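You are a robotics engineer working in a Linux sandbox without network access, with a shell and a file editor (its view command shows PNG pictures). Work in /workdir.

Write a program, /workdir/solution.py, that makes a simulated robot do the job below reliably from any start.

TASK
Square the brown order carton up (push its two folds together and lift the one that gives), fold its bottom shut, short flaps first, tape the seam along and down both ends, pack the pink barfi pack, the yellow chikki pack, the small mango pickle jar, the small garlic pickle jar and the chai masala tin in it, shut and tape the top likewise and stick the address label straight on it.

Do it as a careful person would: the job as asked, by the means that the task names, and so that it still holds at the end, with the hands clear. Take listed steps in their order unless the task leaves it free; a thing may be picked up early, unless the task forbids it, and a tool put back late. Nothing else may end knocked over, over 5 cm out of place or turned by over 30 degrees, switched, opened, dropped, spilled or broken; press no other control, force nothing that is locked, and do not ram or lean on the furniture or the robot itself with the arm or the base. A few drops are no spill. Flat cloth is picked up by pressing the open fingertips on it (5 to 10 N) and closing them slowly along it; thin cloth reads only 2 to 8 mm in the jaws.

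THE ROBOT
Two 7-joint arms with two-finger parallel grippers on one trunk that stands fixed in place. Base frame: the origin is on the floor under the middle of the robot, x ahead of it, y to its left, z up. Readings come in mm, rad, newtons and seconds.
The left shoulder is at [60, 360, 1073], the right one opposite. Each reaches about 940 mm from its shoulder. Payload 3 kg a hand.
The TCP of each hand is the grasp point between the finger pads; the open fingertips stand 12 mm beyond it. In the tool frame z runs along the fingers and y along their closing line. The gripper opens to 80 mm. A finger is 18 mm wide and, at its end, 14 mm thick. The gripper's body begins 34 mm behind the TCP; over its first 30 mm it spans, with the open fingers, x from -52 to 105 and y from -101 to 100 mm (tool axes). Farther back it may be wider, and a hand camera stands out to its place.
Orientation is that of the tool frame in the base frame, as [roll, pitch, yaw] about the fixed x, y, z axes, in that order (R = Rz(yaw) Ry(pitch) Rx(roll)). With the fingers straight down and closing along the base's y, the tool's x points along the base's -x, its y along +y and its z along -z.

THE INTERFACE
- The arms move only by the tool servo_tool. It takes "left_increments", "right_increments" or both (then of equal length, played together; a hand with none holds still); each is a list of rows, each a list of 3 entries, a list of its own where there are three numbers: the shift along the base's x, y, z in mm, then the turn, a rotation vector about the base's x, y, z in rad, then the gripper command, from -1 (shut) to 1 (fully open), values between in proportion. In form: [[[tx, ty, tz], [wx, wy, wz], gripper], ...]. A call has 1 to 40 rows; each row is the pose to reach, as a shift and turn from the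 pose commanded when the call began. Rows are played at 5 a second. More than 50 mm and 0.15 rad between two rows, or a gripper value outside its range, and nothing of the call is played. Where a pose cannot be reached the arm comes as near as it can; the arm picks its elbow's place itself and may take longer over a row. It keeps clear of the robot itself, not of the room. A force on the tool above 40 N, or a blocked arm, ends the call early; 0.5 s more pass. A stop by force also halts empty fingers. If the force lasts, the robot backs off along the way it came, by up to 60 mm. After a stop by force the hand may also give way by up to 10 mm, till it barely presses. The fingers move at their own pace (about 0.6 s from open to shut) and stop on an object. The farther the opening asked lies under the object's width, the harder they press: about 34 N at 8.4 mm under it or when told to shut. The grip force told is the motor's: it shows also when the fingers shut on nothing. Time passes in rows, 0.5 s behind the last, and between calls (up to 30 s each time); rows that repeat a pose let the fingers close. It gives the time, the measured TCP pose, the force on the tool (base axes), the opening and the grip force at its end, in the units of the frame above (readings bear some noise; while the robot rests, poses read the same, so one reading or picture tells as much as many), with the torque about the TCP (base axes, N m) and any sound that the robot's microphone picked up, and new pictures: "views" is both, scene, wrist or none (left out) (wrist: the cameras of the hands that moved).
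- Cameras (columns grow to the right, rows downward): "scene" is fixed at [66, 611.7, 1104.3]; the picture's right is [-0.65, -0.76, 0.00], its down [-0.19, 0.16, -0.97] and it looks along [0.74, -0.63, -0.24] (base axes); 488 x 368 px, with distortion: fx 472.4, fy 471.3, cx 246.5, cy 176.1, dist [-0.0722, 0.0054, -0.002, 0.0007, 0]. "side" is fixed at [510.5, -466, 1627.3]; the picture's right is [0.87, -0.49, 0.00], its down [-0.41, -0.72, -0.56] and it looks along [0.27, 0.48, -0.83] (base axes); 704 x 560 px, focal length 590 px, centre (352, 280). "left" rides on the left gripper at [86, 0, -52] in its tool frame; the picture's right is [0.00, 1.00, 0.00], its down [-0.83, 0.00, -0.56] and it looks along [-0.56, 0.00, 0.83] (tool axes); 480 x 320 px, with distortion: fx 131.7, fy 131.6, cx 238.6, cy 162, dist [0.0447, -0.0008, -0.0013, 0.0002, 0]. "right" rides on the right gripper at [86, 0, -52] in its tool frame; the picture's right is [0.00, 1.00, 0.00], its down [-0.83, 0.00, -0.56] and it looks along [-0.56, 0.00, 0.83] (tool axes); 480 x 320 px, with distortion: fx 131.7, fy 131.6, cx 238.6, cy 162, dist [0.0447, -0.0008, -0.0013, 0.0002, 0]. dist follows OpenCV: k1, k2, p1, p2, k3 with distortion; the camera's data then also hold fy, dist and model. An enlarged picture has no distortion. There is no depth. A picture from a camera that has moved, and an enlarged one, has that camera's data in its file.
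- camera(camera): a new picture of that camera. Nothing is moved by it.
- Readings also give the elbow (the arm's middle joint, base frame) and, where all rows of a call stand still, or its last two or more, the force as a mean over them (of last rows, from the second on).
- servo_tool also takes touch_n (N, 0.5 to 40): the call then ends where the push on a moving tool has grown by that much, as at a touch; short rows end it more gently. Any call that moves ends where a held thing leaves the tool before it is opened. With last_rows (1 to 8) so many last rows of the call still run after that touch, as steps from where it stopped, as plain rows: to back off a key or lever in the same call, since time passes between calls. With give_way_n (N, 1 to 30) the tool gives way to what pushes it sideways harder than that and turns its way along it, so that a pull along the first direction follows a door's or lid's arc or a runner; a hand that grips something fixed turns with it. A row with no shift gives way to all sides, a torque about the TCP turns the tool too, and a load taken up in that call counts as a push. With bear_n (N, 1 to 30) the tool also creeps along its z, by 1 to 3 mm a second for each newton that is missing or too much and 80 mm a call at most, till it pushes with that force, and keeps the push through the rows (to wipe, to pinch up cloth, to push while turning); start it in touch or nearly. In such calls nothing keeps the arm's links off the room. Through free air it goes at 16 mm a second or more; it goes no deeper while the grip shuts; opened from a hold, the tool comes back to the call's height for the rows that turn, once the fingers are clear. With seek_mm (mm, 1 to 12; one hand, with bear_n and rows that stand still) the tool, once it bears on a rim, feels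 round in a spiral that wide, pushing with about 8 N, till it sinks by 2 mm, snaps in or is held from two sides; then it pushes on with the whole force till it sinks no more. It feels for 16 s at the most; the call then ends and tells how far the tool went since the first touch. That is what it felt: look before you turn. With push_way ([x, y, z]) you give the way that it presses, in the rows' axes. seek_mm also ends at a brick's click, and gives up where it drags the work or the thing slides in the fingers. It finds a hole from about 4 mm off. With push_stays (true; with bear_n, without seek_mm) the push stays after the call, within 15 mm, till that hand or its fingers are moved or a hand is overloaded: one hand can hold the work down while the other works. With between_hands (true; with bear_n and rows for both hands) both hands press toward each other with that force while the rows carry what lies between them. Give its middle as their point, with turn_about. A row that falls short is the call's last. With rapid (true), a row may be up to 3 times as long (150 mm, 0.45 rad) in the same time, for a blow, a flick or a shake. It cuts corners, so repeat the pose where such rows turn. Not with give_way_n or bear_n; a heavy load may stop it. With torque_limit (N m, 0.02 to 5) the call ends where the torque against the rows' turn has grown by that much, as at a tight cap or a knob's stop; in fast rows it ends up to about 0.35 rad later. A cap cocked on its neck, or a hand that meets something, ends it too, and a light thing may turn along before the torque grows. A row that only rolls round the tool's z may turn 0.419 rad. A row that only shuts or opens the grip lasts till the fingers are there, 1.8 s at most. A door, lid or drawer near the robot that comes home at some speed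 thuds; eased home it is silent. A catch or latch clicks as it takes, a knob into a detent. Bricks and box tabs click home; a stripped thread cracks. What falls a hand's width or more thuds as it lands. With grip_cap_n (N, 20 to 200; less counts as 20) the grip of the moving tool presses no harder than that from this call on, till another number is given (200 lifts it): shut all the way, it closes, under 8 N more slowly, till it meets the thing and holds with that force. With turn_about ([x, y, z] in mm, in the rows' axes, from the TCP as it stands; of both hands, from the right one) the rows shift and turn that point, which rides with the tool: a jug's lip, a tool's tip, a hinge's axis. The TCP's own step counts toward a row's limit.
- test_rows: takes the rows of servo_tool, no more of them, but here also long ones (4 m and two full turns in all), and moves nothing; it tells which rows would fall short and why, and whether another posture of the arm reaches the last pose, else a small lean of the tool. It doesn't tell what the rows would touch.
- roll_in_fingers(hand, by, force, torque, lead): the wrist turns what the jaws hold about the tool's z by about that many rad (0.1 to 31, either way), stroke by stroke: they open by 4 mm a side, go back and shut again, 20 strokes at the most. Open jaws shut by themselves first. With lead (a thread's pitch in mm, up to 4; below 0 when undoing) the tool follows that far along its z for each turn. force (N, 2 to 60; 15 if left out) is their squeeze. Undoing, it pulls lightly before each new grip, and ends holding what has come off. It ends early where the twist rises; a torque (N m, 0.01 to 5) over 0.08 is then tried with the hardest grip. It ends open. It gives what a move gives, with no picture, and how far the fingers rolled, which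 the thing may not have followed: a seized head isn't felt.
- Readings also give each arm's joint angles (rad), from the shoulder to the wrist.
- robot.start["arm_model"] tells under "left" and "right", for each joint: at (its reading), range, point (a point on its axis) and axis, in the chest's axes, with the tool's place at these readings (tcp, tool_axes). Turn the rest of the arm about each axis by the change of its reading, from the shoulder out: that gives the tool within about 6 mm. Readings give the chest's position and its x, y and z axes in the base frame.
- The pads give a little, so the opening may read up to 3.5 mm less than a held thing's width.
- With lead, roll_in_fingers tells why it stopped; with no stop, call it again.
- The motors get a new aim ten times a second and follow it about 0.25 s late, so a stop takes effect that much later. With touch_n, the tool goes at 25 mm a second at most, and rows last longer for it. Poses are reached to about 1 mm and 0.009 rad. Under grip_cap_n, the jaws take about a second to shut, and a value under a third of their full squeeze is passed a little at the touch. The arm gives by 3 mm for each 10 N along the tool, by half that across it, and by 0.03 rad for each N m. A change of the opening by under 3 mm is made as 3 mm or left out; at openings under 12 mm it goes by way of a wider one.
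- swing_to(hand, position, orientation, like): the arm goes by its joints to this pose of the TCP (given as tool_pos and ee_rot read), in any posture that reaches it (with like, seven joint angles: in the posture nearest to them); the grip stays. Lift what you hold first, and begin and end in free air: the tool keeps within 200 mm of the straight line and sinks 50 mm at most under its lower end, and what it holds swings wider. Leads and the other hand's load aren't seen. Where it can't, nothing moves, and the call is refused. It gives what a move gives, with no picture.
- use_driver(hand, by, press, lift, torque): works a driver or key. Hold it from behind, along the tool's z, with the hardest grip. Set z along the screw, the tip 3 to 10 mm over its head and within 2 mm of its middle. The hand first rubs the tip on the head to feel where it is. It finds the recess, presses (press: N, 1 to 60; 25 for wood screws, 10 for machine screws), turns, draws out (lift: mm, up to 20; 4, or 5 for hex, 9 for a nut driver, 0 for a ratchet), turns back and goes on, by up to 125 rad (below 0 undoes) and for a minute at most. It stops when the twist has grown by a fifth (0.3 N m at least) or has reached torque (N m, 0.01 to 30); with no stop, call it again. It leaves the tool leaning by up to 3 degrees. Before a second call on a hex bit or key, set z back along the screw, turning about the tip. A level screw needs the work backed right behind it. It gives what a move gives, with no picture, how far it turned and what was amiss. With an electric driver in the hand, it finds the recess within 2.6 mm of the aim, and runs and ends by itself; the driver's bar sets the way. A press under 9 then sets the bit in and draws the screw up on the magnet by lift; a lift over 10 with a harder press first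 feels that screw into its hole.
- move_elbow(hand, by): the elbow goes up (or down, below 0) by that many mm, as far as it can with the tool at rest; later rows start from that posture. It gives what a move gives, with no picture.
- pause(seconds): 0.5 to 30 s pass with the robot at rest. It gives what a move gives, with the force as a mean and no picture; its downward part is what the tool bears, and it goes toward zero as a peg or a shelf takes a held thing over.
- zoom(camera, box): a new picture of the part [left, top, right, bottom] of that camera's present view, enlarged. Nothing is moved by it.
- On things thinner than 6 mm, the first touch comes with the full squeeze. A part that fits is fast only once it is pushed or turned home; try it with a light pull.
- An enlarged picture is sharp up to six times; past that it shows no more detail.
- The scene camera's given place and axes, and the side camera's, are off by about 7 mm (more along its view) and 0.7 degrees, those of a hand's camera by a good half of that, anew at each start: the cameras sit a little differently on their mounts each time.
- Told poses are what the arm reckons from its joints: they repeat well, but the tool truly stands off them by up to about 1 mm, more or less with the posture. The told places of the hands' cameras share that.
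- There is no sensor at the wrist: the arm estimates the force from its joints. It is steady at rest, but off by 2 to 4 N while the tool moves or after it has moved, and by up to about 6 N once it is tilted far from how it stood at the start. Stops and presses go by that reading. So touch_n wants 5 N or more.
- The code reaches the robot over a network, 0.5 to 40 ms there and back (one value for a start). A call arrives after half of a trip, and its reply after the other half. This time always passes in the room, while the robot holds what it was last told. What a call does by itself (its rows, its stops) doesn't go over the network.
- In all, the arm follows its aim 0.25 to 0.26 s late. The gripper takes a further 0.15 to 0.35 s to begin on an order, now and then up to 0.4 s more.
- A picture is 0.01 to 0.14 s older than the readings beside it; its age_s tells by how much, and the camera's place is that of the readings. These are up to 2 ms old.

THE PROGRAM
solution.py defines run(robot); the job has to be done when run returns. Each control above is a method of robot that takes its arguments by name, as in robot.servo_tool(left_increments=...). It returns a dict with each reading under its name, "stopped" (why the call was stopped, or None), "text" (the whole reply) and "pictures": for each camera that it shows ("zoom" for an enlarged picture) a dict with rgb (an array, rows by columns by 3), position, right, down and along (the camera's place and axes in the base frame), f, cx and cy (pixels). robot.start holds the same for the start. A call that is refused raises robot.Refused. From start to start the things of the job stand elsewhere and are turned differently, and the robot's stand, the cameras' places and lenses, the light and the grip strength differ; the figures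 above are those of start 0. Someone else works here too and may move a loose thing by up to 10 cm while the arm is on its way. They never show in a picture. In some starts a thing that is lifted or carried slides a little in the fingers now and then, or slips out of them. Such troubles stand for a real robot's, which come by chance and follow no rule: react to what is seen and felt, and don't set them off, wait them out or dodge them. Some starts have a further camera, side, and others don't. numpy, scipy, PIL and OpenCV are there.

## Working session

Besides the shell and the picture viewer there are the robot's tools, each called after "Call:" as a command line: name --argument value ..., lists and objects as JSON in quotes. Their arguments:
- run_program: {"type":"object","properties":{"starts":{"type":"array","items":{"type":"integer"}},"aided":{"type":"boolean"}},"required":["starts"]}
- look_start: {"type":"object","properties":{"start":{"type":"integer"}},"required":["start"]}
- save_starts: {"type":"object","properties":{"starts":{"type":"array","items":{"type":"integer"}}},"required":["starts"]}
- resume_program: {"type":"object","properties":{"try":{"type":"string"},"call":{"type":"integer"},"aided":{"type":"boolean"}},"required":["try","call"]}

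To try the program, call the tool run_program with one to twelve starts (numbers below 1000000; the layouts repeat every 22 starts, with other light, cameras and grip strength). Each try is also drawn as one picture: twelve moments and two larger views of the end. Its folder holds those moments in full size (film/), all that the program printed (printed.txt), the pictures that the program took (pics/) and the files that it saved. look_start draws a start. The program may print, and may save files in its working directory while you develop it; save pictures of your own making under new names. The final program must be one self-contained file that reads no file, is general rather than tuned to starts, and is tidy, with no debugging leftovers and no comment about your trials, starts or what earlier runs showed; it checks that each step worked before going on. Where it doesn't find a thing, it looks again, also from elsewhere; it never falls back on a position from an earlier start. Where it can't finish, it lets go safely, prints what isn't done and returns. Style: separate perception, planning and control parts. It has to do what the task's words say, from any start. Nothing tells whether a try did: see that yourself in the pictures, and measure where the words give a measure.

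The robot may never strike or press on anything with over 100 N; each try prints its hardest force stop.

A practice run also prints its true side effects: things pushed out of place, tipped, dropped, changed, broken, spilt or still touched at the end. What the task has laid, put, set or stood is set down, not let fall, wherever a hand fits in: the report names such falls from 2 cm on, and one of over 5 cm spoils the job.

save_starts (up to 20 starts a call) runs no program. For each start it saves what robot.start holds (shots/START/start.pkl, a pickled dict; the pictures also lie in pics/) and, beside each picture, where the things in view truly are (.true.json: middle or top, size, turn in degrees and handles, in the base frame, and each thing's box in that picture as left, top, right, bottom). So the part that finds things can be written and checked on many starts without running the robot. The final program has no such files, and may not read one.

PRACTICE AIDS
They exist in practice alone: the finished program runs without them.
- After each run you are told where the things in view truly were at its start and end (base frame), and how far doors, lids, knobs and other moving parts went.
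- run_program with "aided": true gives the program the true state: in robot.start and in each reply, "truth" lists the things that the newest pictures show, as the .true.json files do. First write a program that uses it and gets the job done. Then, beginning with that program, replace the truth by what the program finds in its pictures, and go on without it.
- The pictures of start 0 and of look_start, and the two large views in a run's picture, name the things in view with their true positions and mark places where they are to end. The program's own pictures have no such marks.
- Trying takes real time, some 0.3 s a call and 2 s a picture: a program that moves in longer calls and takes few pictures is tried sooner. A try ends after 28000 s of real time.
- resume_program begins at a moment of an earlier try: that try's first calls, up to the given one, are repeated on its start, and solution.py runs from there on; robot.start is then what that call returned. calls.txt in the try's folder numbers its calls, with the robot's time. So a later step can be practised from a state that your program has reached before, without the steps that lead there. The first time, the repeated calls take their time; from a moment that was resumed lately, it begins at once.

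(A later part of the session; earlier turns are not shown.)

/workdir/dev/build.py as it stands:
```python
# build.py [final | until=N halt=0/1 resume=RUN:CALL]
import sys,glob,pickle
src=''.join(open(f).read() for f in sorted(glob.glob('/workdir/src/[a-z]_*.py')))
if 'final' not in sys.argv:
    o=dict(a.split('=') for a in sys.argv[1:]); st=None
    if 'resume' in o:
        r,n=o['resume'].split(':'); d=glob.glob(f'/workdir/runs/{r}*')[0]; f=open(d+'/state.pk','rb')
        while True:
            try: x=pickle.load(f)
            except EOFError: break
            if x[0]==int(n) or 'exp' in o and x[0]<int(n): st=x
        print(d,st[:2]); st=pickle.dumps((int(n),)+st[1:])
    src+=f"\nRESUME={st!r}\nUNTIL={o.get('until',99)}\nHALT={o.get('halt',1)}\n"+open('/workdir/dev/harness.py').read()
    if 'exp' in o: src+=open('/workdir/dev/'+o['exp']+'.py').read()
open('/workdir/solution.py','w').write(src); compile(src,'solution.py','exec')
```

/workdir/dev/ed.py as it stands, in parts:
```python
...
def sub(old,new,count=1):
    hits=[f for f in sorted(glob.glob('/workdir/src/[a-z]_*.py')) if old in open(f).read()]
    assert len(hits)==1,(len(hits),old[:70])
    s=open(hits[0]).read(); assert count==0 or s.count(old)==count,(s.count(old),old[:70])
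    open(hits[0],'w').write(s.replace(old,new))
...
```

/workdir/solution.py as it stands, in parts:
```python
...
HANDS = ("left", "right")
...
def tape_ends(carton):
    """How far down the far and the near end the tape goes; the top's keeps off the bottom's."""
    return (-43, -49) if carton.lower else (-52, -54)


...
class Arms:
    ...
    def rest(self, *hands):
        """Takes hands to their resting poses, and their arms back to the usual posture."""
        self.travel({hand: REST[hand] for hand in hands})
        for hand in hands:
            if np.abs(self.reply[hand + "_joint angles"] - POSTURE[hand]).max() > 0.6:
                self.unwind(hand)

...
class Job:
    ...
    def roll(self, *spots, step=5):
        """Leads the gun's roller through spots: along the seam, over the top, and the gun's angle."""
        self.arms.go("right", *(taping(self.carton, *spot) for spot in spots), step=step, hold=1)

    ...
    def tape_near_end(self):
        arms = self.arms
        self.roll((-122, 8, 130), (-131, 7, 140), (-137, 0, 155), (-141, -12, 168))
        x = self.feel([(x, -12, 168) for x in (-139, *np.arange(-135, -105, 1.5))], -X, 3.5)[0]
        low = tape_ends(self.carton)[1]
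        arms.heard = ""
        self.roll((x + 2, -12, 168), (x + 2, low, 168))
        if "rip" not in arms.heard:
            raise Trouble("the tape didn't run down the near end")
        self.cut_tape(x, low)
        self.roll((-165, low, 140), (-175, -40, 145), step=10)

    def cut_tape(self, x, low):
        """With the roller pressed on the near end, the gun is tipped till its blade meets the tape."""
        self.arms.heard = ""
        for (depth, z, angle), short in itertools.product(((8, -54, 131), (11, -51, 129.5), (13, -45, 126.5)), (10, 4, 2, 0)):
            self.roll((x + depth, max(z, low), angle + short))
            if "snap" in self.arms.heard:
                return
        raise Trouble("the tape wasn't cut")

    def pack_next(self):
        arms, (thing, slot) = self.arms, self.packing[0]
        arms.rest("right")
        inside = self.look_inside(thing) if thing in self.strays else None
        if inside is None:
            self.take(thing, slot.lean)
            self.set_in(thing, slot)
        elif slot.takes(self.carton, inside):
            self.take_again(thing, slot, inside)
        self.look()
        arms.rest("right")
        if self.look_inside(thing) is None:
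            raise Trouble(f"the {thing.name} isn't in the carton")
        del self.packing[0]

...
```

```bash
cd /workdir; cat src/e_ctrl.py; cat dev/x9.py; grep -n "def tape_ends" -A8 src/d_plan.py; grep -n "def taping" -A12 src/d_plan.py; grep -n "def plan_grasp" -A25 src/d_plan.py
```

```text
# ======================================================================= control

CLEAR = TABLE + 320                 # a hand this high passes over everything


def lean_and_yaw(hand, axes):
    """An orientation as the lean of the fingers (rad, about x and y) and a yaw within the wrist's range."""
    axis = np.cross(-Z, axes[:, 2])
    lean = axis * np.arctan2(np.linalg.norm(axis), -axes[2, 2]) / max(np.linalg.norm(axis), 1e-9)
    upright = Rotation.from_rotvec(-lean).as_matrix() @ axes @ DOWN.T
    middle = -75 if hand == "left" else 35
    return np.r_[lean[:2], middle + wrap(np.degrees(np.arctan2(upright[1, 0], upright[0, 0])) - middle)]


def turning(hand, start, end):
    """The orientation at each share of a turn that the wrist can make, and the angle that it covers."""
    direct = turn_between(start, end)
    first, last = lean_and_yaw(hand, start), lean_and_yaw(hand, end)

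    def at(share):
        if np.linalg.norm(direct) < 0.5:
            return Rotation.from_rotvec(share * direct).as_matrix() @ start
        values = first + share * (last - first)
        return Rotation.from_rotvec(values * (1, 1, 0)).as_matrix() @ rot(Z, values[2]) @ DOWN

    return at, 10 * np.degrees(max(np.linalg.norm(turn_between(at(k / 10), at(k / 10 + 0.1))) for k in range(10)))


class Arms:
    """Moves the hands through poses in the base frame, and takes their pictures."""

    def __init__(self, robot):
        self.robot, self.reply = robot, robot.start
        self.aim = {hand: self.pose(hand) for hand in HANDS}
        self.adrift = set()         # hands whose commanded pose is only roughly known
        self.cameras = {hand: Camera() for hand in HANDS}
        self.heard = ""

    def pose(self, hand):
        return Pose(vec(*self.reply[hand + "_tool_pos"]),
                    Rotation.from_euler("xyz", self.reply[hand + "_ee_rot"]).as_matrix(), self.width(hand))

    def width(self, hand):
        return self.reply[hand + "_width"]

    def force(self, hand):
        return vec(*self.reply[hand + "_force"])

    def torque(self, hand):
        return vec(*self.reply[hand + "_wrist_torque"])

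    def view(self, hand):
        return View(self.robot.camera(camera=hand)["pictures"][hand], self.cameras[hand])

    def wait(self, seconds):
        self.reply = self.robot.pause(seconds=seconds)

    def rows(self, stations, step, turn):
        """The stations with as many more between them as the steps ask for."""
        rows, last = [], self.aim
        for station in stations:
            turns = {hand: turning(hand, last[hand].axes, pose.axes) for hand, pose in station.items()}
            count = max(1, *(int(np.ceil(max(np.linalg.norm(pose.point - last[hand].point) / step, turns[hand][1] / turn) - 1e-6))
                             for hand, pose in station.items()))
            rows += [{hand: Pose(last[hand].point + share * (pose.point - last[hand].point), turns[hand][0](share),
                                 last[hand].width if pose.width is None else pose.width)
                      for hand, pose in station.items()} for share in np.arange(1, count + 1) / count]
            last = rows[-1]
        return rows

    def play(self, stations, step=40, turn=8, hold=0, **options):
        """Goes through stations. Returns whether a touch that was asked for ended the move."""
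        rows = self.rows(stations, step, turn)
        rows += rows[-1:] * hold
        for first in range(0, len(rows), 40):
            batch = rows[first:first + 40]
            increments = {hand + "_increments": [[(row[hand].point - self.aim[hand].point).tolist(),
                                                  turn_between(self.aim[hand].axes, row[hand].axes).tolist(),
                                                  float(np.clip(row[hand].width / 40 - 1, -1, 1))] for row in batch]
                          for hand in batch[0]}
            self.reply = self.robot.servo_tool(**increments, **options)
            self.aim.update(batch[-1])
            self.heard += "".join(line for line in self.reply["text"].splitlines() if line.startswith("heard"))
            stopped, short = self.reply["stopped"], "out of reach" in self.reply["text"]
            missed = short and any(np.linalg.norm(self.pose(hand).point - self.aim[hand].point) > 8 for hand in batch[0])
            if stopped or missed or "bear_n" in options:
                self.adrift.update(batch[0])
                self.take_as_aim(batch[0])
            if stopped and "as was asked" in stopped:
                return True
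            if stopped or missed:
                raise Trouble(stopped or "a pose is out of reach")
        return False

    def take_as_aim(self, hands):
        for hand in hands:
            self.aim[hand] = self.pose(hand).opened(self.aim[hand].width)

    def go(self, hand, *poses, **options):
        return self.play([{hand: pose} for pose in poses], **options)

    def grip(self, hand, width, **options):
        self.go(hand, self.aim[hand].opened(width), hold=4, **options)
        return self.width(hand)

    def lift(self, hands, height, step=40):
        """Raises hands into free air, where their commanded poses can be read off again."""
        lost = self.adrift & set(hands)
        if lost or any(self.aim[hand].point[2] < height - 1 for hand in hands):
            self.play([{hand: over(hand, self.aim[hand], height, share) for hand in hands} for share in (0.5, 1)],
                      step, hold=2 * bool(lost))
        self.take_as_aim(lost)
        self.adrift -= lost

    def travel(self, station, height=CLEAR, **options):
        """Goes up, across and down to a station."""
        self.lift(station, height)
        self.play([*({hand: over(hand, pose, height, share) for hand, pose in station.items()} for share in (1, 0.5)), station],
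                  **options)

    def rest(self, *hands):
        """Takes hands to their resting poses, and their arms back to the usual posture."""
        self.travel({hand: REST[hand] for hand in hands})
        for hand in hands:
            if np.abs(self.reply[hand + "_joint angles"] - POSTURE[hand]).max() > 0.6:
                self.unwind(hand)

    def unwind(self, hand):
        pose = REST[hand]
        self.reply = self.robot.swing_to(hand=hand, position=pose.point.tolist(), like=POSTURE[hand].tolist(),
                                         orientation=Rotation.from_matrix(pose.axes).as_euler("xyz").tolist())
        self.take_as_aim([hand])

    def bear(self, hand, force, *poses, **options):
        """Presses down with a force, through poses if any are given."""
        self.go(hand, self.aim[hand], hold=6, bear_n=force, push_way=[0, 0, -1], **options)
        if poses:
            level = self.aim[hand].point[2]
            self.go(hand, *(pose.raised(level - pose.point[2]) for pose in poses),
                    step=8, turn=2, hold=1, bear_n=force, push_way=[0, 0, -1])

    def push_at(self, hand, point, normal):
        """The push along a normal on a point of the tool, from the force and the torque together."""
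        lever = np.cross(self.aim[hand].axes @ point, normal) / 1000
        return (self.force(hand) @ normal + 75 * self.torque(hand) @ lever) / (1 + 75 * lever @ lever)
def experiment(j):
    a=j.arms; c=j.carton; p=c.place.world((-124,0,55))
    a.aim['right']=a.aim['right'].opened(0)
    x=c.place.local(a.aim['right'].point+a.aim['right'].axes@ROLLER)[0]; LOG('x',x)
    a.heard=''
    for ang in (162,156,150,146,142,138,135,133,131,129,127):
        d=np.interp(ang,(127,141,168),(9,6,0))
        j.roll((x+d,np.interp(ang,(150,168),(-41,-49)),ang)); LOG(ang)
        if 'snap' in a.heard: break
    j.roll((-165, -42, 140), (-175, -35, 145), step=10)
    zoom_at(a,p,40)
    j.arms.go("right", taping(c, -170, 60, 130), step=12)
    zoom_at(a,p,40)
271:def tape_ends(carton):
272-    """How far down the far and the near end the tape goes; the top's keeps off the bottom's."""
273-    return (-43, -49) if carton.lower else (-52, -54)
274-
275-
276-def plan_work_place(upright, things):
277-    """A place where the carton can be taped and turned over and, if upright, packed."""
278-    def room_at(place):
279-        carton = Carton(place, STANDING, lower=90 * upright)
266:def taping(carton, x, z, angle):
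267-    """The right hand with the gun's roller at x along the seam and z over it; the gun rises at that angle."""
268-    return carton.place.pose((x, 0, carton.top + z), frame(Y, vec(cosd(angle), 0, sind(angle))), about=ROLLER)
269-
270-
271-def tape_ends(carton):
272-    """How far down the far and the near end the tape goes; the top's keeps off the bottom's."""
273-    return (-43, -49) if carton.lower else (-52, -54)
274-
275-
276-def plan_work_place(upright, things):
277-    """A place where the carton can be taped and turned over and, if upright, packed."""
278-    def room_at(place):
302:def plan_grasp(thing, others, pitches):
303-    """How to take one of the goods, with the first of the pitches that does: place, turn, pitch and offset."""
304-    if thing.is_round:
305-        options = [(replace(thing.place, yaw=yaw), turn, pitch, 0) for pitch in pitches
306-                   for yaw in (0, -30, 30, -60, 60, -90) for turn in ((0,) if pitch else (-180, 0))]
307-    else:
308-        options = [(thing.place, turn, pitch, offset) for pitch in pitches
309-                   for offset in ((0, -15) if pitch else (0,)) for turn in (-180, 0)]
310-
311-    def room_for(option):
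312-        pose = grasping(thing, *option)
313-        return min(room([{"left": pose}, {"left": pose.raised(60)}], others), hand_points(pose)[:, 2].min() - TABLE)
314-
315-    return choose(options, room_for, 8)
316-
317-
318-def plan_stopover(thing, grasp, others):
319-    """A free place, nearer to the robot, for a pack that can't be taken from straight above."""
320-    def room_at(place):
321-        outline_points = place.world(border(*thing.size[:2] / 2, 0, 6))
322-        stations = [{"left": grasping(thing, place, *grasp[1:])}, {"left": grasping(thing, place, -180)}]
323-        return min(room(stations, others), clearance(outline_points, others))
324-
325-    options = places(np.arange(640, 801, 20), np.arange(220, 401, 20), (0,), replace(thing.place, x=760))
326-    return choose(options, room_at, 14)
327-
```

```bash
cd /workdir/dev; cat ed.py; python3 - <<'E'
from ed import *
sub('''    """How far down the far and the near end the tape goes; the top's keeps off the bottom's."""
    return (-43, -49) if carton.lower else (-52, -54)''','''    """How far down the roller goes on the far and the near end, and where it stays for the cut.

    The top's tape keeps off the bottom's."""
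    return (-42, -49, -41) if carton.lower else (-52, -54, -54)''')
sub('''        low = tape_ends(self.carton)[1]
''','''        _, low, cut = tape_ends(self.carton)
''')
sub('''        self.cut_tape(x, low)
        self.roll((-165, low, 140), (-175, -40, 145), step=10)
''','''        self.cut_tape(x, cut)
        self.roll((-165, cut, 140), (-175, -35, 145), step=10)
''')
sub('''        self.arms.heard = ""
        for (depth, z, angle), short''','''        self.arms.heard = ""
        self.roll((x + 6, low, 150))
        for (depth, z, angle), short''')
sub('''POSTURE[hand]).max() > 0.6:''','''POSTURE[hand]).max() > 0.35:''')
sub('''        arms, (thing, slot) = self.arms, self.packing[0]
        arms.rest("right")
''','''        arms, (thing, slot) = self.arms, self.packing[0]
        arms.rest(*HANDS)
''')
E
python3 build.py final; cd ..; python3 -m pyflakes solution.py 2>&1 | head; awk 'length>130' solution.py | wc -l; grep -n "REST\b\|POSTURE" src/*.py | head
```

```text
import glob
def sub(old,new,count=1):
    hits=[f for f in sorted(glob.glob('/workdir/src/[a-z]_*.py')) if old in open(f).read()]
    assert len(hits)==1,(len(hits),old[:70])
    s=open(hits[0]).read(); assert count==0 or s.count(old)==count,(s.count(old),old[:70])
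    open(hits[0],'w').write(s.replace(old,new))
def between(a,b,new):
    """replace from the start of a up to (not including) b"""
    hits=[f for f in sorted(glob.glob('/workdir/src/[a-z]_*.py')) if a in open(f).read()]
    assert len(hits)==1,(len(hits),a[:70])
    s=open(hits[0]).read(); assert s.count(a)==1,a; i=s.index(a); j=s.index(b,i+len(a)) if b else len(s)
    open(hits[0],'w').write(s[:i]+new+s[j:])
python3.13: No module named pyflakes
3
src/d_plan.py:13:REST = {"left": TABLE_TOP.pose((520, 300, 340), CAMERA_LEFT), "right": TABLE_TOP.pose((520, -380, 340), CAMERA_RIGHT)}
src/d_plan.py:14:POSTURE = {hand: vec(0.1 * side, -0.27, 0, 2.33, 0, 1.07, -1.55) for hand, side in SIDE.items()}
src/e_ctrl.py:125:        self.travel({hand: REST[hand] for hand in hands})
src/e_ctrl.py:127:            if np.abs(self.reply[hand + "_joint angles"] - POSTURE[hand]).max() > 0.35:
src/e_ctrl.py:131:        pose = REST[hand]
src/e_ctrl.py:132:        self.reply = self.robot.swing_to(hand=hand, position=pose.point.tolist(), like=POSTURE[hand].tolist(),
```

Call:
run_program --starts '[22,23,24,25,26]'

```text
start 22: the program ran to its end; ended at 1287 s after 558 calls; force stops 0; side effects: none; picture: runs/094_start22/film.png
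truly, at the start (base frame, mm): brown order carton middle [666.0, 41.0, 742.0], turned -91.0 degrees; pink barfi pack middle [820.0, 323.0, 758.0], turned 4.0 degrees; brown order carton inside top [622.0, 42.0, 828.0], turned -91.0 degrees; yellow chikki pack middle [874.0, 240.0, 755.0], turned 12.0 degrees; small mango pickle jar middle [638.0, 236.0, 761.0], turned -77.0 degrees; small garlic pickle jar middle [715.0, 328.0, 761.0], turned -95.0 degrees; chai masala tin middle [759.0, 214.0, 761.0], turned -94.0 degrees; address label middle [885.0, -272.0, 815.0], turned -120.0 degrees; brown order carton back bottom flap middle [569.0, -127.0, 752.0], turned to 0.0 degrees (shut 90.0, open 0.0); brown order carton right bottom flap middle [572.0, -162.0, 745.0], turned to -0.0 degrees (shut 90.0, open 0.0); brown order carton back wall middle [663.0, -129.0, 752.0], turned to 178.0 degrees (shut 90.0, open 0.0); brown order carton right wall middle [662.0, -164.0, 745.0], turned to 2.0 degrees (shut 90.0, open 0.0); brown order carton front bottom flap middle [573.0, 43.0, 742.0], turned to 0.0 degrees (shut 90.0, open 0.0); brown order carton back top flap middle [757.0, -131.0, 752.0], turned to 0.0 degrees (shut 90.0, open 0.0); brown order carton right top flap middle [752.0, -166.0, 745.0], turned to -0.0 degrees (shut 90.0, open 0.0); brown order carton left bottom flap middle [577.0, 78.0, 749.0], turned to 0.0 degrees (shut 90.0, open 0.0)
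truly, at the end (base frame, mm): brown order carton middle [647.0, -107.0, 792.0], turned 166.0 degrees; pink barfi pack middle [764.0, -17.0, 765.0], turned -104.0 degrees; brown order carton inside top [668.0, -23.0, 748.0], turned 166.0 degrees; yellow chikki pack middle [677.0, 5.0, 758.0], turned -104.0 degrees; small mango pickle jar middle [657.0, -71.0, 765.0], turned 179.0 degrees; small garlic pickle jar middle [587.0, 30.0, 769.0], turned 156.0 degrees; chai masala tin middle [572.0, -28.0, 768.0], turned -18.0 degrees; address label middle [661.0, -66.0, 845.0], turned -105.0 degrees; brown order carton right top flap middle [592.0, -3.0, 839.0], turned to 89.9 degrees (shut 90.0, open 0.0); brown order carton back top flap middle [679.0, 19.0, 843.0], turned to 90.2 degrees (shut 90.0, open 0.0); brown order carton back wall middle [689.0, 61.0, 792.0], turned to 90.3 degrees (shut 90.0, open 0.0); brown order carton right wall middle [550.0, 7.0, 792.0], turned to 89.7 degrees (shut 90.0, open 0.0); brown order carton front top flap middle [658.0, -65.0, 843.0], turned to 90.2 degrees (shut 90.0, open 0.0)
truly, parts that move: brown order carton back bottom flap turns from 90 (shut) to 0 (open) degrees: 0 at the start, -0.1 to 90.3 on the way, 90 at the end; brown order carton right bottom flap turns from 90 (shut) to 0 (open) degrees: -0 at the start, -0 to 115.9 on the way, 89.7 at the end; brown order carton back wall turns from 90 (shut) to 0 (open) degrees: 178 at the start, 47.7 to 178 on the way, 90.3 at the end; brown order carton right wall turns from 90 (shut) to 0 (open) degrees: 2 at the start, 2 to 132.3 on the way, 89.7 at the end; brown order carton front bottom flap turns from 90 (shut) to 0 (open) degrees: 0 at the start, -0.1 to 90.3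 on the way, 90 at the end; brown order carton back top flap turns from 90 (shut) to 0 (open) degrees: 0 at the start, -0.2 to 90.3 on the way, 90.2 at the end; brown order carton right top flap turns from 90 (shut) to 0 (open) degrees: -0 at the start, -0.7 to 114.5 on the way, 89.9 at the end; brown order carton left bottom flap turns from 90 (shut) to 0 (open) degrees: 0 at the start, 0 to 115.9 on the way, 89.7 at the end

start 23: the program ran to its end; ended at 1329 s after 584 calls; force stops 0; side effects: none; picture: runs/094_start23/film.png
truly, at the start (base frame, mm): brown order carton middle [719.0, 32.0, 742.0], turned -88.0 degrees; pink barfi pack middle [811.0, 332.0, 758.0], turned -20.0 degrees; brown order carton inside top [675.0, 31.0, 828.0], turned -88.0 degrees; yellow chikki pack middle [841.0, 223.0, 755.0], turned -11.0 degrees; small mango pickle jar middle [602.0, 244.0, 761.0], turned -57.0 degrees; small garlic pickle jar middle [678.0, 386.0, 761.0], turned -71.0 degrees; chai masala tin middle [689.0, 267.0, 761.0], turned -102.0 degrees; address label middle [909.0, -258.0, 815.0], turned -91.0 degrees; brown order carton back bottom flap middle [632.0, -141.0, 752.0], turned to 0.0 degrees (shut 90.0, open 0.0); brown order carton right bottom flap middle [637.0, -176.0, 745.0], turned to -0.0 degrees (shut 90.0, open 0.0); brown order carton back wall middle [726.0, -137.0, 752.0], turned to 178.0 degrees (shut 90.0, open 0.0); brown order carton back top flap middle [819.0, -134.0, 752.0], turned to 0.0 degrees (shut 90.0, open 0.0); brown order carton front bottom flap middle [625.0, 29.0, 742.0], turned to 0.0 degrees (shut 90.0, open 0.0); brown order carton left bottom flap middle [628.0, 64.0, 749.0], turned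 to 0.0 degrees (shut 90.0, open 0.0); label feeder middle [935.0, -258.0, 777.0], turned -91.0 degrees; brown order carton left wall middle [718.0, 68.0, 749.0], turned to 2.0 degrees (shut 90.0, open 0.0)
truly, at the end (base frame, mm): brown order carton middle [634.0, -131.0, 792.0], turned 159.0 degrees; pink barfi pack middle [760.0, -55.0, 765.0], turned -112.0 degrees; brown order carton inside top [665.0, -50.0, 748.0], turned 159.0 degrees; yellow chikki pack middle [674.0, -21.0, 758.0], turned -111.0 degrees; small mango pickle jar middle [646.0, -93.0, 765.0], turned -168.0 degrees; small garlic pickle jar middle [590.0, 11.0, 769.0], turned -178.0 degrees; chai masala tin middle [569.0, -46.0, 768.0], turned -29.0 degrees; address label middle [649.0, -89.0, 845.0], turned -111.0 degrees; brown order carton front top flap middle [650.0, -90.0, 843.0], turned to 90.2 degrees (shut 90.0, open 0.0); brown order carton right top flap middle [591.0, -21.0, 839.0], turned to 89.9 degrees (shut 90.0, open 0.0); brown order carton back top flap middle [680.0, -8.0, 843.0], turned to 90.1 degrees (shut 90.0, open 0.0); brown order carton right wall middle [551.0, -6.0, 792.0], turned to 89.7 degrees (shut 90.0, open 0.0); brown order carton back wall middle [695.0, 32.0, 792.0], turned to 90.3 degrees (shut 90.0, open 0.0); brown order carton left top flap middle [738.0, -77.0, 839.0], turned to 89.9 degrees (shut 90.0, open 0.0)
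truly, parts that move: brown order carton back bottom flap turns from 90 (shut) to 0 (open) degrees: 0 at the start, 0 to 90.3 on the way, 90 at the end; brown order carton right bottom flap turns from 90 (shut) to 0 (open) degrees: -0 at the start, -0 to 116.7 on the way, 89.7 at the end; brown order carton back wall turns from 90 (shut) to 0 (open) degrees: 178 at the start, 47.1 to 178 on the way, 90.3 at the end; brown order carton back top flap turns from 90 (shut) to 0 (open) degrees: 0 at the start, -1.2 to 90.3 on the way, 90.1 at the end; brown order carton front bottom flap turns from 90 (shut) to 0 (open) degrees: 0 at the start, -0.1 to 90.3 on the way, 90 at the end; brown order carton left bottom flap turns from 90 (shut) to 0 (open) degrees: 0 at the start, 0 to 116.8 on the way, 89.7 at the end; brown order carton left wall turns from 90 (shut) to 0 (open) degrees: 2 at the start, 2 to 132.9 on the way, 89.7 at the end; brown order carton front top flap turns from 90 (shut) to 0 (open) degrees: 0 at the start, 0 to 90.3 on the way, 90.2 at the end

start 24: the program ran to its end; ended at 1335 s after 568 calls; force stops 0; side effects: none; picture: runs/094_start24/film.png
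truly, at the start (base frame, mm): brown order carton middle [708.0, 62.0, 742.0], turned -93.0 degrees; pink barfi pack middle [826.0, 364.0, 758.0], turned 16.0 degrees; brown order carton inside top [663.0, 65.0, 828.0], turned -93.0 degrees; yellow chikki pack middle [858.0, 217.0, 755.0], turned -12.0 degrees; small mango pickle jar middle [622.0, 236.0, 761.0], turned -106.0 degrees; small garlic pickle jar middle [623.0, 368.0, 761.0], turned -58.0 degrees; chai masala tin middle [757.0, 238.0, 761.0], turned -115.0 degrees; address label middle [748.0, -311.0, 815.0], turned -86.0 degrees; brown order carton back bottom flap middle [605.0, -103.0, 752.0], turned to 0.0 degrees (shut 90.0, open 0.0); brown order carton right bottom flap middle [607.0, -138.0, 745.0], turned to -0.0 degrees (shut 90.0, open 0.0); brown order carton back wall middle [699.0, -107.0, 752.0], turned to 178.0 degrees (shut 90.0, open 0.0); brown order carton right wall middle [697.0, -143.0, 745.0], turned to 2.0 degrees (shut 90.0, open 0.0); brown order carton front bottom flap middle [614.0, 67.0, 742.0], turned to 0.0 degrees (shut 90.0, open 0.0); brown order carton left bottom flap middle [620.0, 102.0, 749.0], turned to 0.0 degrees (shut 90.0, open 0.0); brown order carton back top flap middle [793.0, -112.0, 752.0], turned to 0.0 degrees (shut 90.0, open 0.0); label feeder middle [774.0, -309.0, 777.0], turned -86.0 degrees
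truly, at the end (base frame, mm): brown order carton middle [618.0, -132.0, 792.0], turned 154.0 degrees; pink barfi pack middle [750.0, -69.0, 765.0], turned -117.0 degrees; brown order carton inside top [656.0, -54.0, 748.0], turned 154.0 degrees; yellow chikki pack middle [669.0, -30.0, 758.0], turned -117.0 degrees; small mango pickle jar middle [636.0, -97.0, 765.0], turned 138.0 degrees; small garlic pickle jar middle [588.0, 15.0, 769.0], turned -179.0 degrees; chai masala tin middle [563.0, -39.0, 768.0], turned -54.0 degrees; address label middle [638.0, -93.0, 845.0], turned -116.0 degrees; brown order carton front top flap middle [637.0, -93.0, 843.0], turned to 90.2 degrees (shut 90.0, open 0.0); label feeder middle [774.0, -309.0, 777.0], turned -86.0 degrees; brown order carton right top flap middle [585.0, -19.0, 839.0], turned to 89.9 degrees (shut 90.0, open 0.0); brown order carton right wall middle [547.0, 0.0, 792.0], turned to 89.9 degrees (shut 90.0, open 0.0); brown order carton back top flap middle [675.0, -15.0, 843.0], turned to 90.1 degrees (shut 90.0, open 0.0); red tape gun middle [775.0, -464.0, 769.0], turned -2.0 degrees; brown order carton left top flap middle [727.0, -88.0, 839.0], turned to 89.9 degrees (shut 90.0, open 0.0); brown order carton back wall middle [694.0, 24.0, 792.0], turned to 90.1 degrees (shut 90.0, open 0.0)
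truly, parts that move: brown order carton back bottom flap turns from 90 (shut) to 0 (open) degrees: 0 at the start, -0.1 to 90.3 on the way, 90 at the end; brown order carton right bottom flap turns from 90 (shut) to 0 (open) degrees: -0 at the start, -0 to 116.1 on the way, 89.7 at the end; brown order carton back wall turns from 90 (shut) to 0 (open) degrees: 178 at the start, 47.4 to 178 on the way, 90.1 at the end; brown order carton right wall turns from 90 (shut) to 0 (open) degrees: 2 at the start, 2 to 132.6 on the way, 89.9 at the end; brown order carton front bottom flap turns from 90 (shut) to 0 (open) degrees: 0 at the start, -0.1 to 90.3 on the way, 90 at the end; brown order carton left bottom flap turns from 90 (shut) to 0 (open) degrees: 0 at the start, 0 to 116.2 on the way, 89.7 at the end; brown order carton back top flap turns from 90 (shut) to 0 (open) degrees: 0 at the start, -0.4 to 90.3 on the way, 90.1 at the end; brown order carton left wall turns from 90 (shut) to 0 (open) degrees: 2 at the start, 2 to 132.6 on the way, 89.9 at the end
Trouble in trying to tape the bottom: stopped in row 4 (right hand): the held thing left the tool; the commanded pose is now the measured one

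start 25: the program ran to its end; ended at 1235 s after 520 calls; force stops 0; side effects: none; picture: runs/094_start25/film.png
truly, at the start (base frame, mm): brown order carton middle [736.0, 10.0, 742.0], turned -104.0 degrees; pink barfi pack middle [796.0, 378.0, 758.0], turned 12.0 degrees; brown order carton inside top [693.0, 21.0, 828.0], turned -104.0 degrees; yellow chikki pack middle [874.0, 189.0, 755.0], turned -6.0 degrees; small mango pickle jar middle [633.0, 222.0, 761.0], turned -82.0 degrees; small garlic pickle jar middle [653.0, 340.0, 761.0], turned -106.0 degrees; chai masala tin middle [745.0, 268.0, 761.0], turned -88.0 degrees; address label middle [888.0, -275.0, 815.0], turned -95.0 degrees; brown order carton back bottom flap middle [604.0, -132.0, 752.0], turned to 0.0 degrees (shut 90.0, open 0.0); brown order carton right bottom flap middle [599.0, -167.0, 745.0], turned to -0.0 degrees (shut 90.0, open 0.0); brown order carton back wall middle [695.0, -155.0, 752.0], turned to 178.0 degrees (shut 90.0, open 0.0); brown order carton front bottom flap middle [645.0, 32.0, 742.0], turned to 0.0 degrees (shut 90.0, open 0.0); brown order carton left bottom flap middle [657.0, 66.0, 749.0], turned to 0.0 degrees (shut 90.0, open 0.0); brown order carton back top flap middle [786.0, -178.0, 752.0], turned to 0.0 degrees (shut 90.0, open 0.0); brown order carton left wall middle [745.0, 44.0, 749.0], turned to 2.0 degrees (shut 90.0, open 0.0); brown order carton front top flap middle [827.0, -13.0, 742.0], turned to 0.0 degrees (shut 90.0, open 0.0)
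truly, at the end (base frame, mm): brown order carton middle [623.0, -134.0, 792.0], turned 155.0 degrees; pink barfi pack middle [754.0, -68.0, 765.0], turned -115.0 degrees; brown order carton inside top [659.0, -55.0, 748.0], turned 155.0 degrees; yellow chikki pack middle [672.0, -28.0, 758.0], turned -114.0 degrees; small mango pickle jar middle [638.0, -99.0, 765.0], turned 164.0 degrees; small garlic pickle jar middle [588.0, 7.0, 769.0], turned 142.0 degrees; chai masala tin middle [563.0, -45.0, 768.0], turned -16.0 degrees; address label middle [641.0, -92.0, 845.0], turned -114.0 degrees; brown order carton front top flap middle [641.0, -94.0, 843.0], turned to 90.2 degrees (shut 90.0, open 0.0); brown order carton right top flap middle [588.0, -22.0, 839.0], turned to 89.9 degrees (shut 90.0, open 0.0); brown order carton right wall middle [548.0, -4.0, 792.0], turned to 89.8 degrees (shut 90.0, open 0.0); brown order carton back top flap middle [677.0, -15.0, 843.0], turned to 90.1 degrees (shut 90.0, open 0.0); brown order carton left top flap middle [731.0, -87.0, 839.0], turned to 89.9 degrees (shut 90.0, open 0.0); brown order carton back wall middle [695.0, 25.0, 792.0], turned to 90.2 degrees (shut 90.0, open 0.0)
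truly, parts that move: brown order carton back bottom flap turns from 90 (shut) to 0 (open) degrees: 0 at the start, -0.1 to 90.3 on the way, 90 at the end; brown order carton right bottom flap turns from 90 (shut) to 0 (open) degrees: -0 at the start, -0 to 115.2 on the way, 89.7 at the end; brown order carton back wall turns from 90 (shut) to 0 (open) degrees: 178 at the start, 47.7 to 178 on the way, 90.2 at the end; brown order carton front bottom flap turns from 90 (shut) to 0 (open) degrees: 0 at the start, -0.2 to 90.3 on the way, 90 at the end; brown order carton left bottom flap turns from 90 (shut) to 0 (open) degrees: 0 at the start, 0 to 115.6 on the way, 89.7 at the end; brown order carton back top flap turns from 90 (shut) to 0 (open) degrees: 0 at the start, 0 to 90.3 on the way, 90.1 at the end; brown order carton left wall turns from 90 (shut) to 0 (open) degrees: 2 at the start, 2 to 132.3 on the way, 89.8 at the end; brown order carton front top flap turns from 90 (shut) to 0 (open) degrees: 0 at the start, -0.1 to 90.3 on the way, 90.2 at the end

start 26: the program ran to its end; ended at 1296 s after 559 calls; force stops 0; side effects: none; picture: runs/094_start26/film.png
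truly, at the start (base frame, mm): brown order carton middle [737.0, 11.0, 742.0], turned -106.0 degrees; pink barfi pack middle [796.0, 334.0, 758.0], turned -4.0 degrees; brown order carton inside top [694.0, 23.0, 828.0], turned -106.0 degrees; yellow chikki pack middle [898.0, 168.0, 755.0], turned -21.0 degrees; small mango pickle jar middle [661.0, 253.0, 761.0], turned -61.0 degrees; small garlic pickle jar middle [689.0, 369.0, 761.0], turned -96.0 degrees; chai masala tin middle [795.0, 226.0, 761.0], turned -106.0 degrees; address label middle [832.0, -308.0, 815.0], turned -89.0 degrees; brown order carton back bottom flap middle [601.0, -127.0, 752.0], turned to 0.0 degrees (shut 90.0, open 0.0); brown order carton right bottom flap middle [595.0, -162.0, 745.0], turned to -0.0 degrees (shut 90.0, open 0.0); brown order carton back wall middle [691.0, -153.0, 752.0], turned to 178.0 degrees (shut 90.0, open 0.0); brown order carton front bottom flap middle [647.0, 36.0, 742.0], turned to 0.0 degrees (shut 90.0, open 0.0); brown order carton right wall middle [681.0, -187.0, 745.0], turned to 2.0 degrees (shut 90.0, open 0.0); brown order carton left bottom flap middle [660.0, 69.0, 749.0], turned to 0.0 degrees (shut 90.0, open 0.0); brown order carton left wall middle [746.0, 45.0, 749.0], turned to 2.0 degrees (shut 90.0, open 0.0); brown order carton back top flap middle [781.0, -178.0, 752.0], turned to 0.0 degrees (shut 90.0, open 0.0)
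truly, at the end (base frame, mm): brown order carton middle [622.0, -130.0, 792.0], turned 159.0 degrees; pink barfi pack middle [748.0, -54.0, 765.0], turned -111.0 degrees; brown order carton inside top [653.0, -49.0, 748.0], turned 159.0 degrees; yellow chikki pack middle [664.0, -21.0, 758.0], turned -111.0 degrees; small mango pickle jar middle [636.0, -93.0, 765.0], turned -172.0 degrees; small garlic pickle jar middle [579.0, 13.0, 769.0], turned 149.0 degrees; chai masala tin middle [558.0, -44.0, 768.0], turned -37.0 degrees; address label middle [640.0, -90.0, 845.0], turned -111.0 degrees; brown order carton front top flap middle [637.0, -89.0, 843.0], turned to 90.2 degrees (shut 90.0, open 0.0); brown order carton right top flap middle [579.0, -20.0, 839.0], turned to 89.9 degrees (shut 90.0, open 0.0); brown order carton back top flap middle [668.0, -8.0, 843.0], turned to 90.1 degrees (shut 90.0, open 0.0); brown order carton right wall middle [539.0, -5.0, 792.0], turned to 89.7 degrees (shut 90.0, open 0.0); brown order carton back wall middle [684.0, 33.0, 792.0], turned to 90.3 degrees (shut 90.0, open 0.0); brown order carton left top flap middle [726.0, -77.0, 839.0], turned to 89.9 degrees (shut 90.0, open 0.0)
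truly, parts that move: brown order carton back bottom flap turns from 90 (shut) to 0 (open) degrees: 0 at the start, 0 to 90.3 on the way, 90 at the end; brown order carton right bottom flap turns from 90 (shut) to 0 (open) degrees: -0 at the start, -0 to 115.8 on the way, 89.7 at the end; brown order carton back wall turns from 90 (shut) to 0 (open) degrees: 178 at the start, 47.5 to 178 on the way, 90.3 at the end; brown order carton front bottom flap turns from 90 (shut) to 0 (open) degrees: 0 at the start, -0.1 to 90.3 on the way, 90 at the end; brown order carton right wall turns from 90 (shut) to 0 (open) degrees: 2 at the start, 2 to 132.5 on the way, 89.7 at the end; brown order carton left bottom flap turns from 90 (shut) to 0 (open) degrees: 0 at the start, 0 to 116.5 on the way, 89.7 at the end; brown order carton left wall turns from 90 (shut) to 0 (open) degrees: 2 at the start, 2 to 132.5 on the way, 89.7 at the end; brown order carton back top flap turns from 90 (shut) to 0 (open) degrees: 0 at the start, 0 to 90.3 on the way, 90.1 at the end
Trouble in trying to pack the goods: the chikki pack isn't in the hand
```

View /workdir/runs/094_start22/film.png

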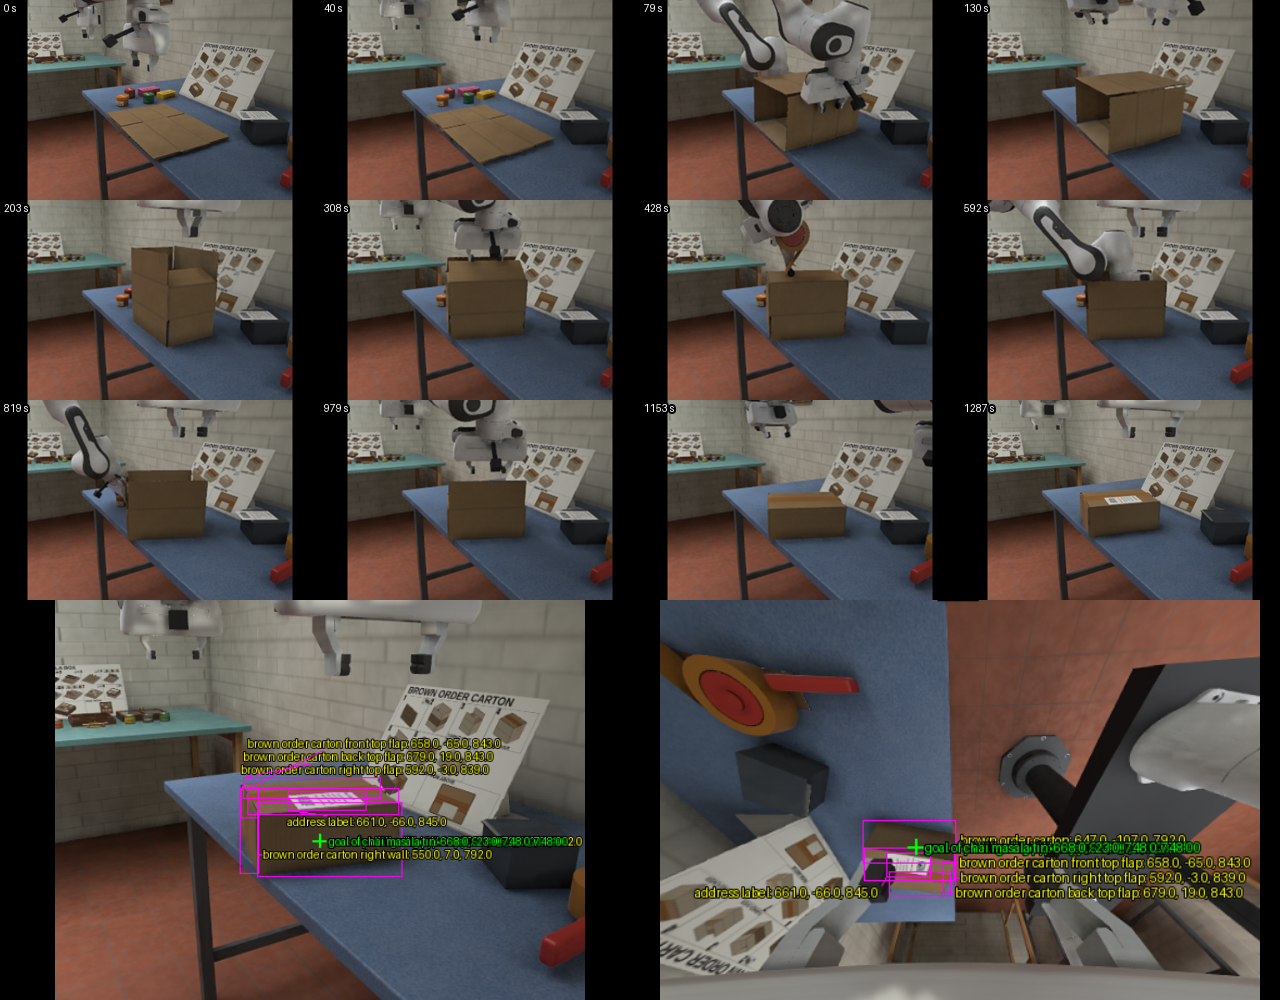

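```bash
cd /workdir; cp solution.py dev/final_094.py; ls runs/094_start22 runs/094_start22/film; ls runs/094_start22/pics | tail -12; for s in 22 23 24 25 26; do grep -c -i snap runs/094_start$s/calls.txt; done; head -5 runs/094_start22/calls.txt; cat dev/mont.py
```

```text
runs/094_start22:
calls.txt
film
film.png
pics
printed.txt
solution.py

runs/094_start22/film:
00_0s.png
01_40s.png
02_79s.png
03_130s.png
04_203s.png
05_308s.png
06_428s.png
07_592s.png
08_819s.png
09_979s.png
10_1153s.png
11_1287s.png
581_left.json
581_left.png
582_right.json
582_right.png
585_left.json
585_left.png
586_right.json
586_right.png
609_left.json
609_left.png
610_right.json
610_right.png
0
0
0
0
0
1 1.6 s servo_tool
2 1.6 s camera
3 1.6 s camera
4 6.9 s servo_tool
5 6.9 s camera
import sys,glob,cv2,numpy as np
# usage: mont.py run cols width pattern/indices
run=sorted(glob.glob('/workdir/runs/*'))[-1] if sys.argv[1]=='-' else glob.glob(f'/workdir/runs/{sys.argv[1]}*')[0]
cols=int(sys.argv[2]); W=int(sys.argv[3])
fs=sorted(f for f in glob.glob(run+'/pics/*.png') if not f.split('/')[-1].startswith('000'))
if len(sys.argv)>4:
    a=sys.argv[4]
    if a.startswith('film'): 
        fs=sorted(glob.glob(run+'/film/*.*g')); 
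        if len(sys.argv)>5: fs=[fs[int(i)] for i in sys.argv[5].split(',')]
    elif ':' in a: fs=eval(f'fs[{a}]')
    elif a[0].isalpha(): fs=[f for f in fs if a in f.split('/')[-1]]
    else: fs=[fs[int(i)] for i in a.split(',')]
ims=[]
for f in fs:
    im=cv2.imread(f); im=cv2.resize(im,(W,int(W*im.shape[0]/im.shape[1])),interpolation=cv2.INTER_AREA if W<im.shape[1] else cv2.INTER_CUBIC)
    cv2.putText(im,f.split('/')[-1][:-4],(3,14),0,.5,(0,255,255),1); ims.append(im)
rows=[]
for i in range(0,len(ims),cols):
    r=ims[i:i+cols]; H=max(x.shape[0] for x in r)
    r=[np.pad(x,((0,H-x.shape[0]),(0,0),(0,0))) for x in r]+[np.zeros((H,W,3),np.uint8)]*(cols-len(r))
    rows.append(np.hstack(r))
cv2.imwrite('/tmp/a.png',np.vstack(rows)); print(run,len(fs))
```

```bash
cd /workdir/dev; cat harness.py; cat tr.py; grep -n "def looking" -A10 ../src/d_plan.py; grep -n "def carton_views" -A14 ../src/d_plan.py
```

```text
# ---- dev harness
import pickle, time as _time, traceback
np.set_printoptions(precision=1, suppress=True, linewidth=250)
_CLS={c.__name__:c for c in (Pose,Place,Carton,Thing,Camera,Slot)}
_CONST={'LYING':LYING,'STANDING':STANDING,'ON_END':ON_END}
def freeze(o,seen):
    for k,v in _CONST.items():
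        if o is v: return ('@const',k)
    if type(o).__name__ in _CLS:
        if isinstance(o,Thing):
            if id(o) in seen: return ('@ref',id(o))
            seen.add(id(o))
        return ('@obj',type(o).__name__,id(o),{k:freeze(v,seen) for k,v in o.__dict__.items()})
    if isinstance(o,(list,tuple,set)): return ('@'+type(o).__name__,[freeze(v,seen) for v in o])
    if isinstance(o,dict): return {k:freeze(v,seen) for k,v in o.items()}
    return o
def thaw(o,seen):
    if isinstance(o,dict): return {k:thaw(v,seen) for k,v in o.items()}
    if isinstance(o,tuple):
        if o[0]=='@const': return _CONST[o[1]]
        if o[0]=='@ref': return seen[o[1]]
        if o[0]=='@obj':
            x=object.__new__(_CLS[o[1]]); seen[o[2]]=x; x.__dict__.update(thaw(o[3],seen)); return x
        return {'@list':list,'@set':set,'@tuple':tuple}[o[0]](thaw(v,seen) for v in o[1])
    return o
def LOG(*a):
    with open('log.txt','a') as f: print(*a,file=f)
def DUMP(name,o):
    with open(name,'ab') as f: pickle.dump(o,f)
class Spy:
    def __init__(s,r): s.r=r; s.n=0; s.start=r.start; s.t=0; s.T={}; s.Refused=r.Refused
    def __getattr__(s,k):
        def call(**kw):
            r=getattr(s.r,k)(**kw); s.n+=1; s.t=r.get('time_s',s.t)
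            if k in('camera','zoom'):
                T=r.get('truth') or []; T=T['things'] if isinstance(T,dict) else T
                for p in r['pictures'].values(): p['call']=s.n; p['T']={t['name']:t for t in T}; s.T.update(p['T'])
                return r
            st=[f.name for f in traceback.extract_stack() if f.name not in('call','play','go','<module>','run','attempt','wrapped')][-3:]
            o=f"#{s.n} t{s.t:.0f} {'>'.join(st[-2:])}"
            for h in HANDS:
                if h+'_increments' in kw or k!='servo_tool':
                    o+=f" {h[0]}{np.array(r[h+'_tool_pos'])} F{np.array(r[h+'_force'])} w{r[h+'_width']}"+(f" g{r[h+'_grasp_force']}" if 'grip' in st else '')
                    if h=='right' and 15<r['right_width']<36 and r['right_grasp_force']>10: o+=f" M{r['right_wrist_torque']}"
            ex=[l for l in r['text'].split('\n') if not l.startswith(('time_s','left_','right_','chest','stops so far')) and 'joints allow' not in l]
            LOG(o,' '.join(ex)[:260]); DUMP('q.pk',(s.n,st,r['left_joint angles'],r['right_joint angles']))
            return r
        return call
_View=View.__init__
def _vi(s,picture,camera): _View(s,picture,camera); s.call=picture.get('call'); s.T=picture.get('T',{})
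View.__init__=_vi
def tcarton(T):
    o=[]
    for n,t in T.items():
        n=n.replace('brown order carton','C')
        if n=='C': o.append(f"C{t['centre']}y{t['yaw']}t{t['tilt']}")
        elif n=='C inside': o.append(f"in{t['top']}y{t['yaw']}")
        elif 'now' in t and abs(t['now'])>1.5: o.append(f"{''.join(w[0] if i!=1 else w[:2] for i,w in enumerate(n[2:].split()))}={t['now']:.0f}")
    return ' '.join(o)
def fmt(o):
    if isinstance(o,Place): return f"({o.x:.1f},{o.y:.1f},{o.yaw:.1f})"
    if isinstance(o,Carton): return f"{fmt(o.place)} skew{o.skew:.1f} {np.asarray(o.upper)}"
    if isinstance(o,Thing): return o.name
    if isinstance(o,Pose): return str(o.point.round())
    if isinstance(o,(tuple,list)): return '['+' '.join(map(fmt,o))+']'
    return str(o)
def watch(name):
    f=globals()[name]
    def wrapped(*a,**k):
        t0=_time.process_time(); VS=a[0] if isinstance(a[0],list) else [a[0]]; cams=[(v.call,v.camera.mount.copy(),v.camera.cast) for v in VS] if name[:4] in('find','cali') else None
        before=freeze(list(a[1:]),set()); r=f(*a,**k); dt=_time.process_time()-t0
        if cams:
            T={}
            for v in VS: T.update(v.T)
            DUMP('seen.pk',(name,cams,before,freeze(r,set()),T)); tr=''
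            if name in('find_carton','calibrate','find_carton_among'): tr=tcarton(T)
            elif isinstance(a[1],Thing): tr=' '.join(f"{t.get('centre')}y{t.get('yaw')}t{t.get('tilt')}" for n,t in T.items() if a[1].name in n)
            LOG(f"  {name} {fmt(a[1]) if isinstance(a[1],Thing) else ''} -> {fmt(r)} | {tr} | pics {[c[0] for c in cams][-4:]} {dt:.1f}s")
        else: LOG(f"  {name} -> {fmt(r)} {dt:.1f}s")
        return r
    globals()[name]=wrapped
for _n in [n for n in list(globals()) if n.startswith(('plan_','find_')) and n!='find_edges']+['calibrate']: watch(_n)
class Stop(BaseException): pass
_run=run; _Job=Job
def run(robot):
    spy=Spy(robot)
    class J(_Job):
        def __init__(s,r):
            _Job.__init__(s,r); s.first=0
            if RESUME:
                spy.n,s.first,d,a=pickle.loads(RESUME); seen={}; s.__dict__.update(thaw(d,seen)); s.arms.__dict__.update(thaw(a,seen))
        def mark(s,i):
            seen=set(); DUMP('state.pk',(spy.n,i,freeze({k:v for k,v in s.__dict__.items() if k not in('arms','first')},seen),freeze({k:v for k,v in s.arms.__dict__.items() if k not in('robot','reply')},seen)))
        def steps(s):
            if 'experiment' in globals():
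                s.arms.aim={h:s.arms.pose(h) for h in HANDS}; s.index=s.first; experiment(s); raise Stop()
            def wrap_(i,name,f):
                def g():
                    if i>=UNTIL: raise Stop()
                    s.index=i; s.mark(i); LOG(f'== {i} {name} #{spy.n} t{spy.t:.0f}')
                    try: f()
                    except Trouble as t:
                        LOG('!!',t)
                        if HALT: print('TROUBLE',name,spy.n,t); raise Stop()
                        raise
                return g
            return [(n,wrap_(i,n,f)) for i,(n,f) in enumerate(_Job.steps(s))][s.first:]
    made=[]
    globals()['Job']=lambda r:(made.append(J(r)),made[0])[1]
    try: _run(spy)
    except Stop:
        if getattr(made[0],'index',0)==UNTIL-1: made[0].mark(UNTIL)
    LOG(f'== end #{spy.n} t{spy.t:.0f}')
def zoom_at(a,p,size=60,cam='scene'):
    v=View(a.robot.camera(camera=cam)['pictures'][cam],Camera()); u=v.project(p)
    a.robot.zoom(camera=cam,box=[int(u[0]-size),int(u[1]-size),int(u[0]+size),int(u[1]+size)])
import sys,glob,re
# tr.py RUNPREFIX: troubles and notable events of each try
for d in sorted(glob.glob(f'/workdir/runs/{sys.argv[1]}*')):
    try: L=open(d+'/log.txt').read().split('\n')
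    except FileNotFoundError: print(d[-12:],open(d+'/printed.txt').read()[:600]); continue
    o=[]; step=''
    for i,l in enumerate(L):
        if l.startswith('=='): step=l.split()[1]
        if l.startswith('!!'):
            p=next(x for x in L[i::-1] if x.startswith('#')); o.append(f"[{step} {' '.join(p.split()[:3])}] {l[3:70]}")
    n=sum('plan_gun_shift' in l for l in L); sn=sum(l.count('snap') for l in L)
    print(d.split('/')[-1],L[-2][:30],f'shifts{n} snaps{sn}'); [print('    ',x) for x in o]
107:def looking(target, heading, back, height):
108-    """The pose from which the camera sees a target along a heading, from so far back and so high over it."""
109-    place = Place(target[0], target[1], heading)
110-    pitch = np.degrees(np.arctan2(back, height)) - 17
111-    return place.pose((-back, 0, target[2] - TABLE + height), rot(Y, -pitch) @ DOWN, about=LENS)
112-
113-
114-def survey_stations(higher):
115-    """Views of the whole table from both hands."""
116-    spots = (((600, 280, 320, 0), (600, -60, 290, 0)), ((690, 300, 320, -90), (700, -60, 220, 170)),
117-             ((680, 120, 260, -90), (690, -230, 260, 90)), ((700, -20, 220, -180), (650, -400, 310, 0)),
123:def carton_views(carton):
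124-    """Stations from which both hands see the carton: the usual one, then others."""
125-    top = np.vstack(carton.parts())[:, 2].max()
126-    middle = vec(*carton.place.xy, (TABLE + top) / 2)
127-    height = max(top + 200, TABLE + 330) - middle[2]
128-    return [{hand: within_reach(hand, looking(middle, heading + turn, 230, height + lift))
129-             for hand, heading in zip(HANDS, (-76, 99))} for turn, lift in ((0, 0), (25, 40), (-15, 80))]
130-
131-
132-def thing_views(thing, missed):
133-    """Poses from which a hand sees a thing; they are higher and from other sides after each time that it was missed."""
134-    corners = np.vstack(thing.parts())
135-    top = vec(*(corners.min(axis=0) + corners.max(axis=0))[:2] / 2, corners[:, 2].max())
136-    sights = {"tape gun": ((0, 120, 220), (70, 90, 220)), "address label": ((0, 160, 170), (50, 140, 190))}.get(
137-        thing.name, ((180, 0, 200), (0, 110, 170), (-90, 110, 170))[:1 + 2 * bool(missed)])
```

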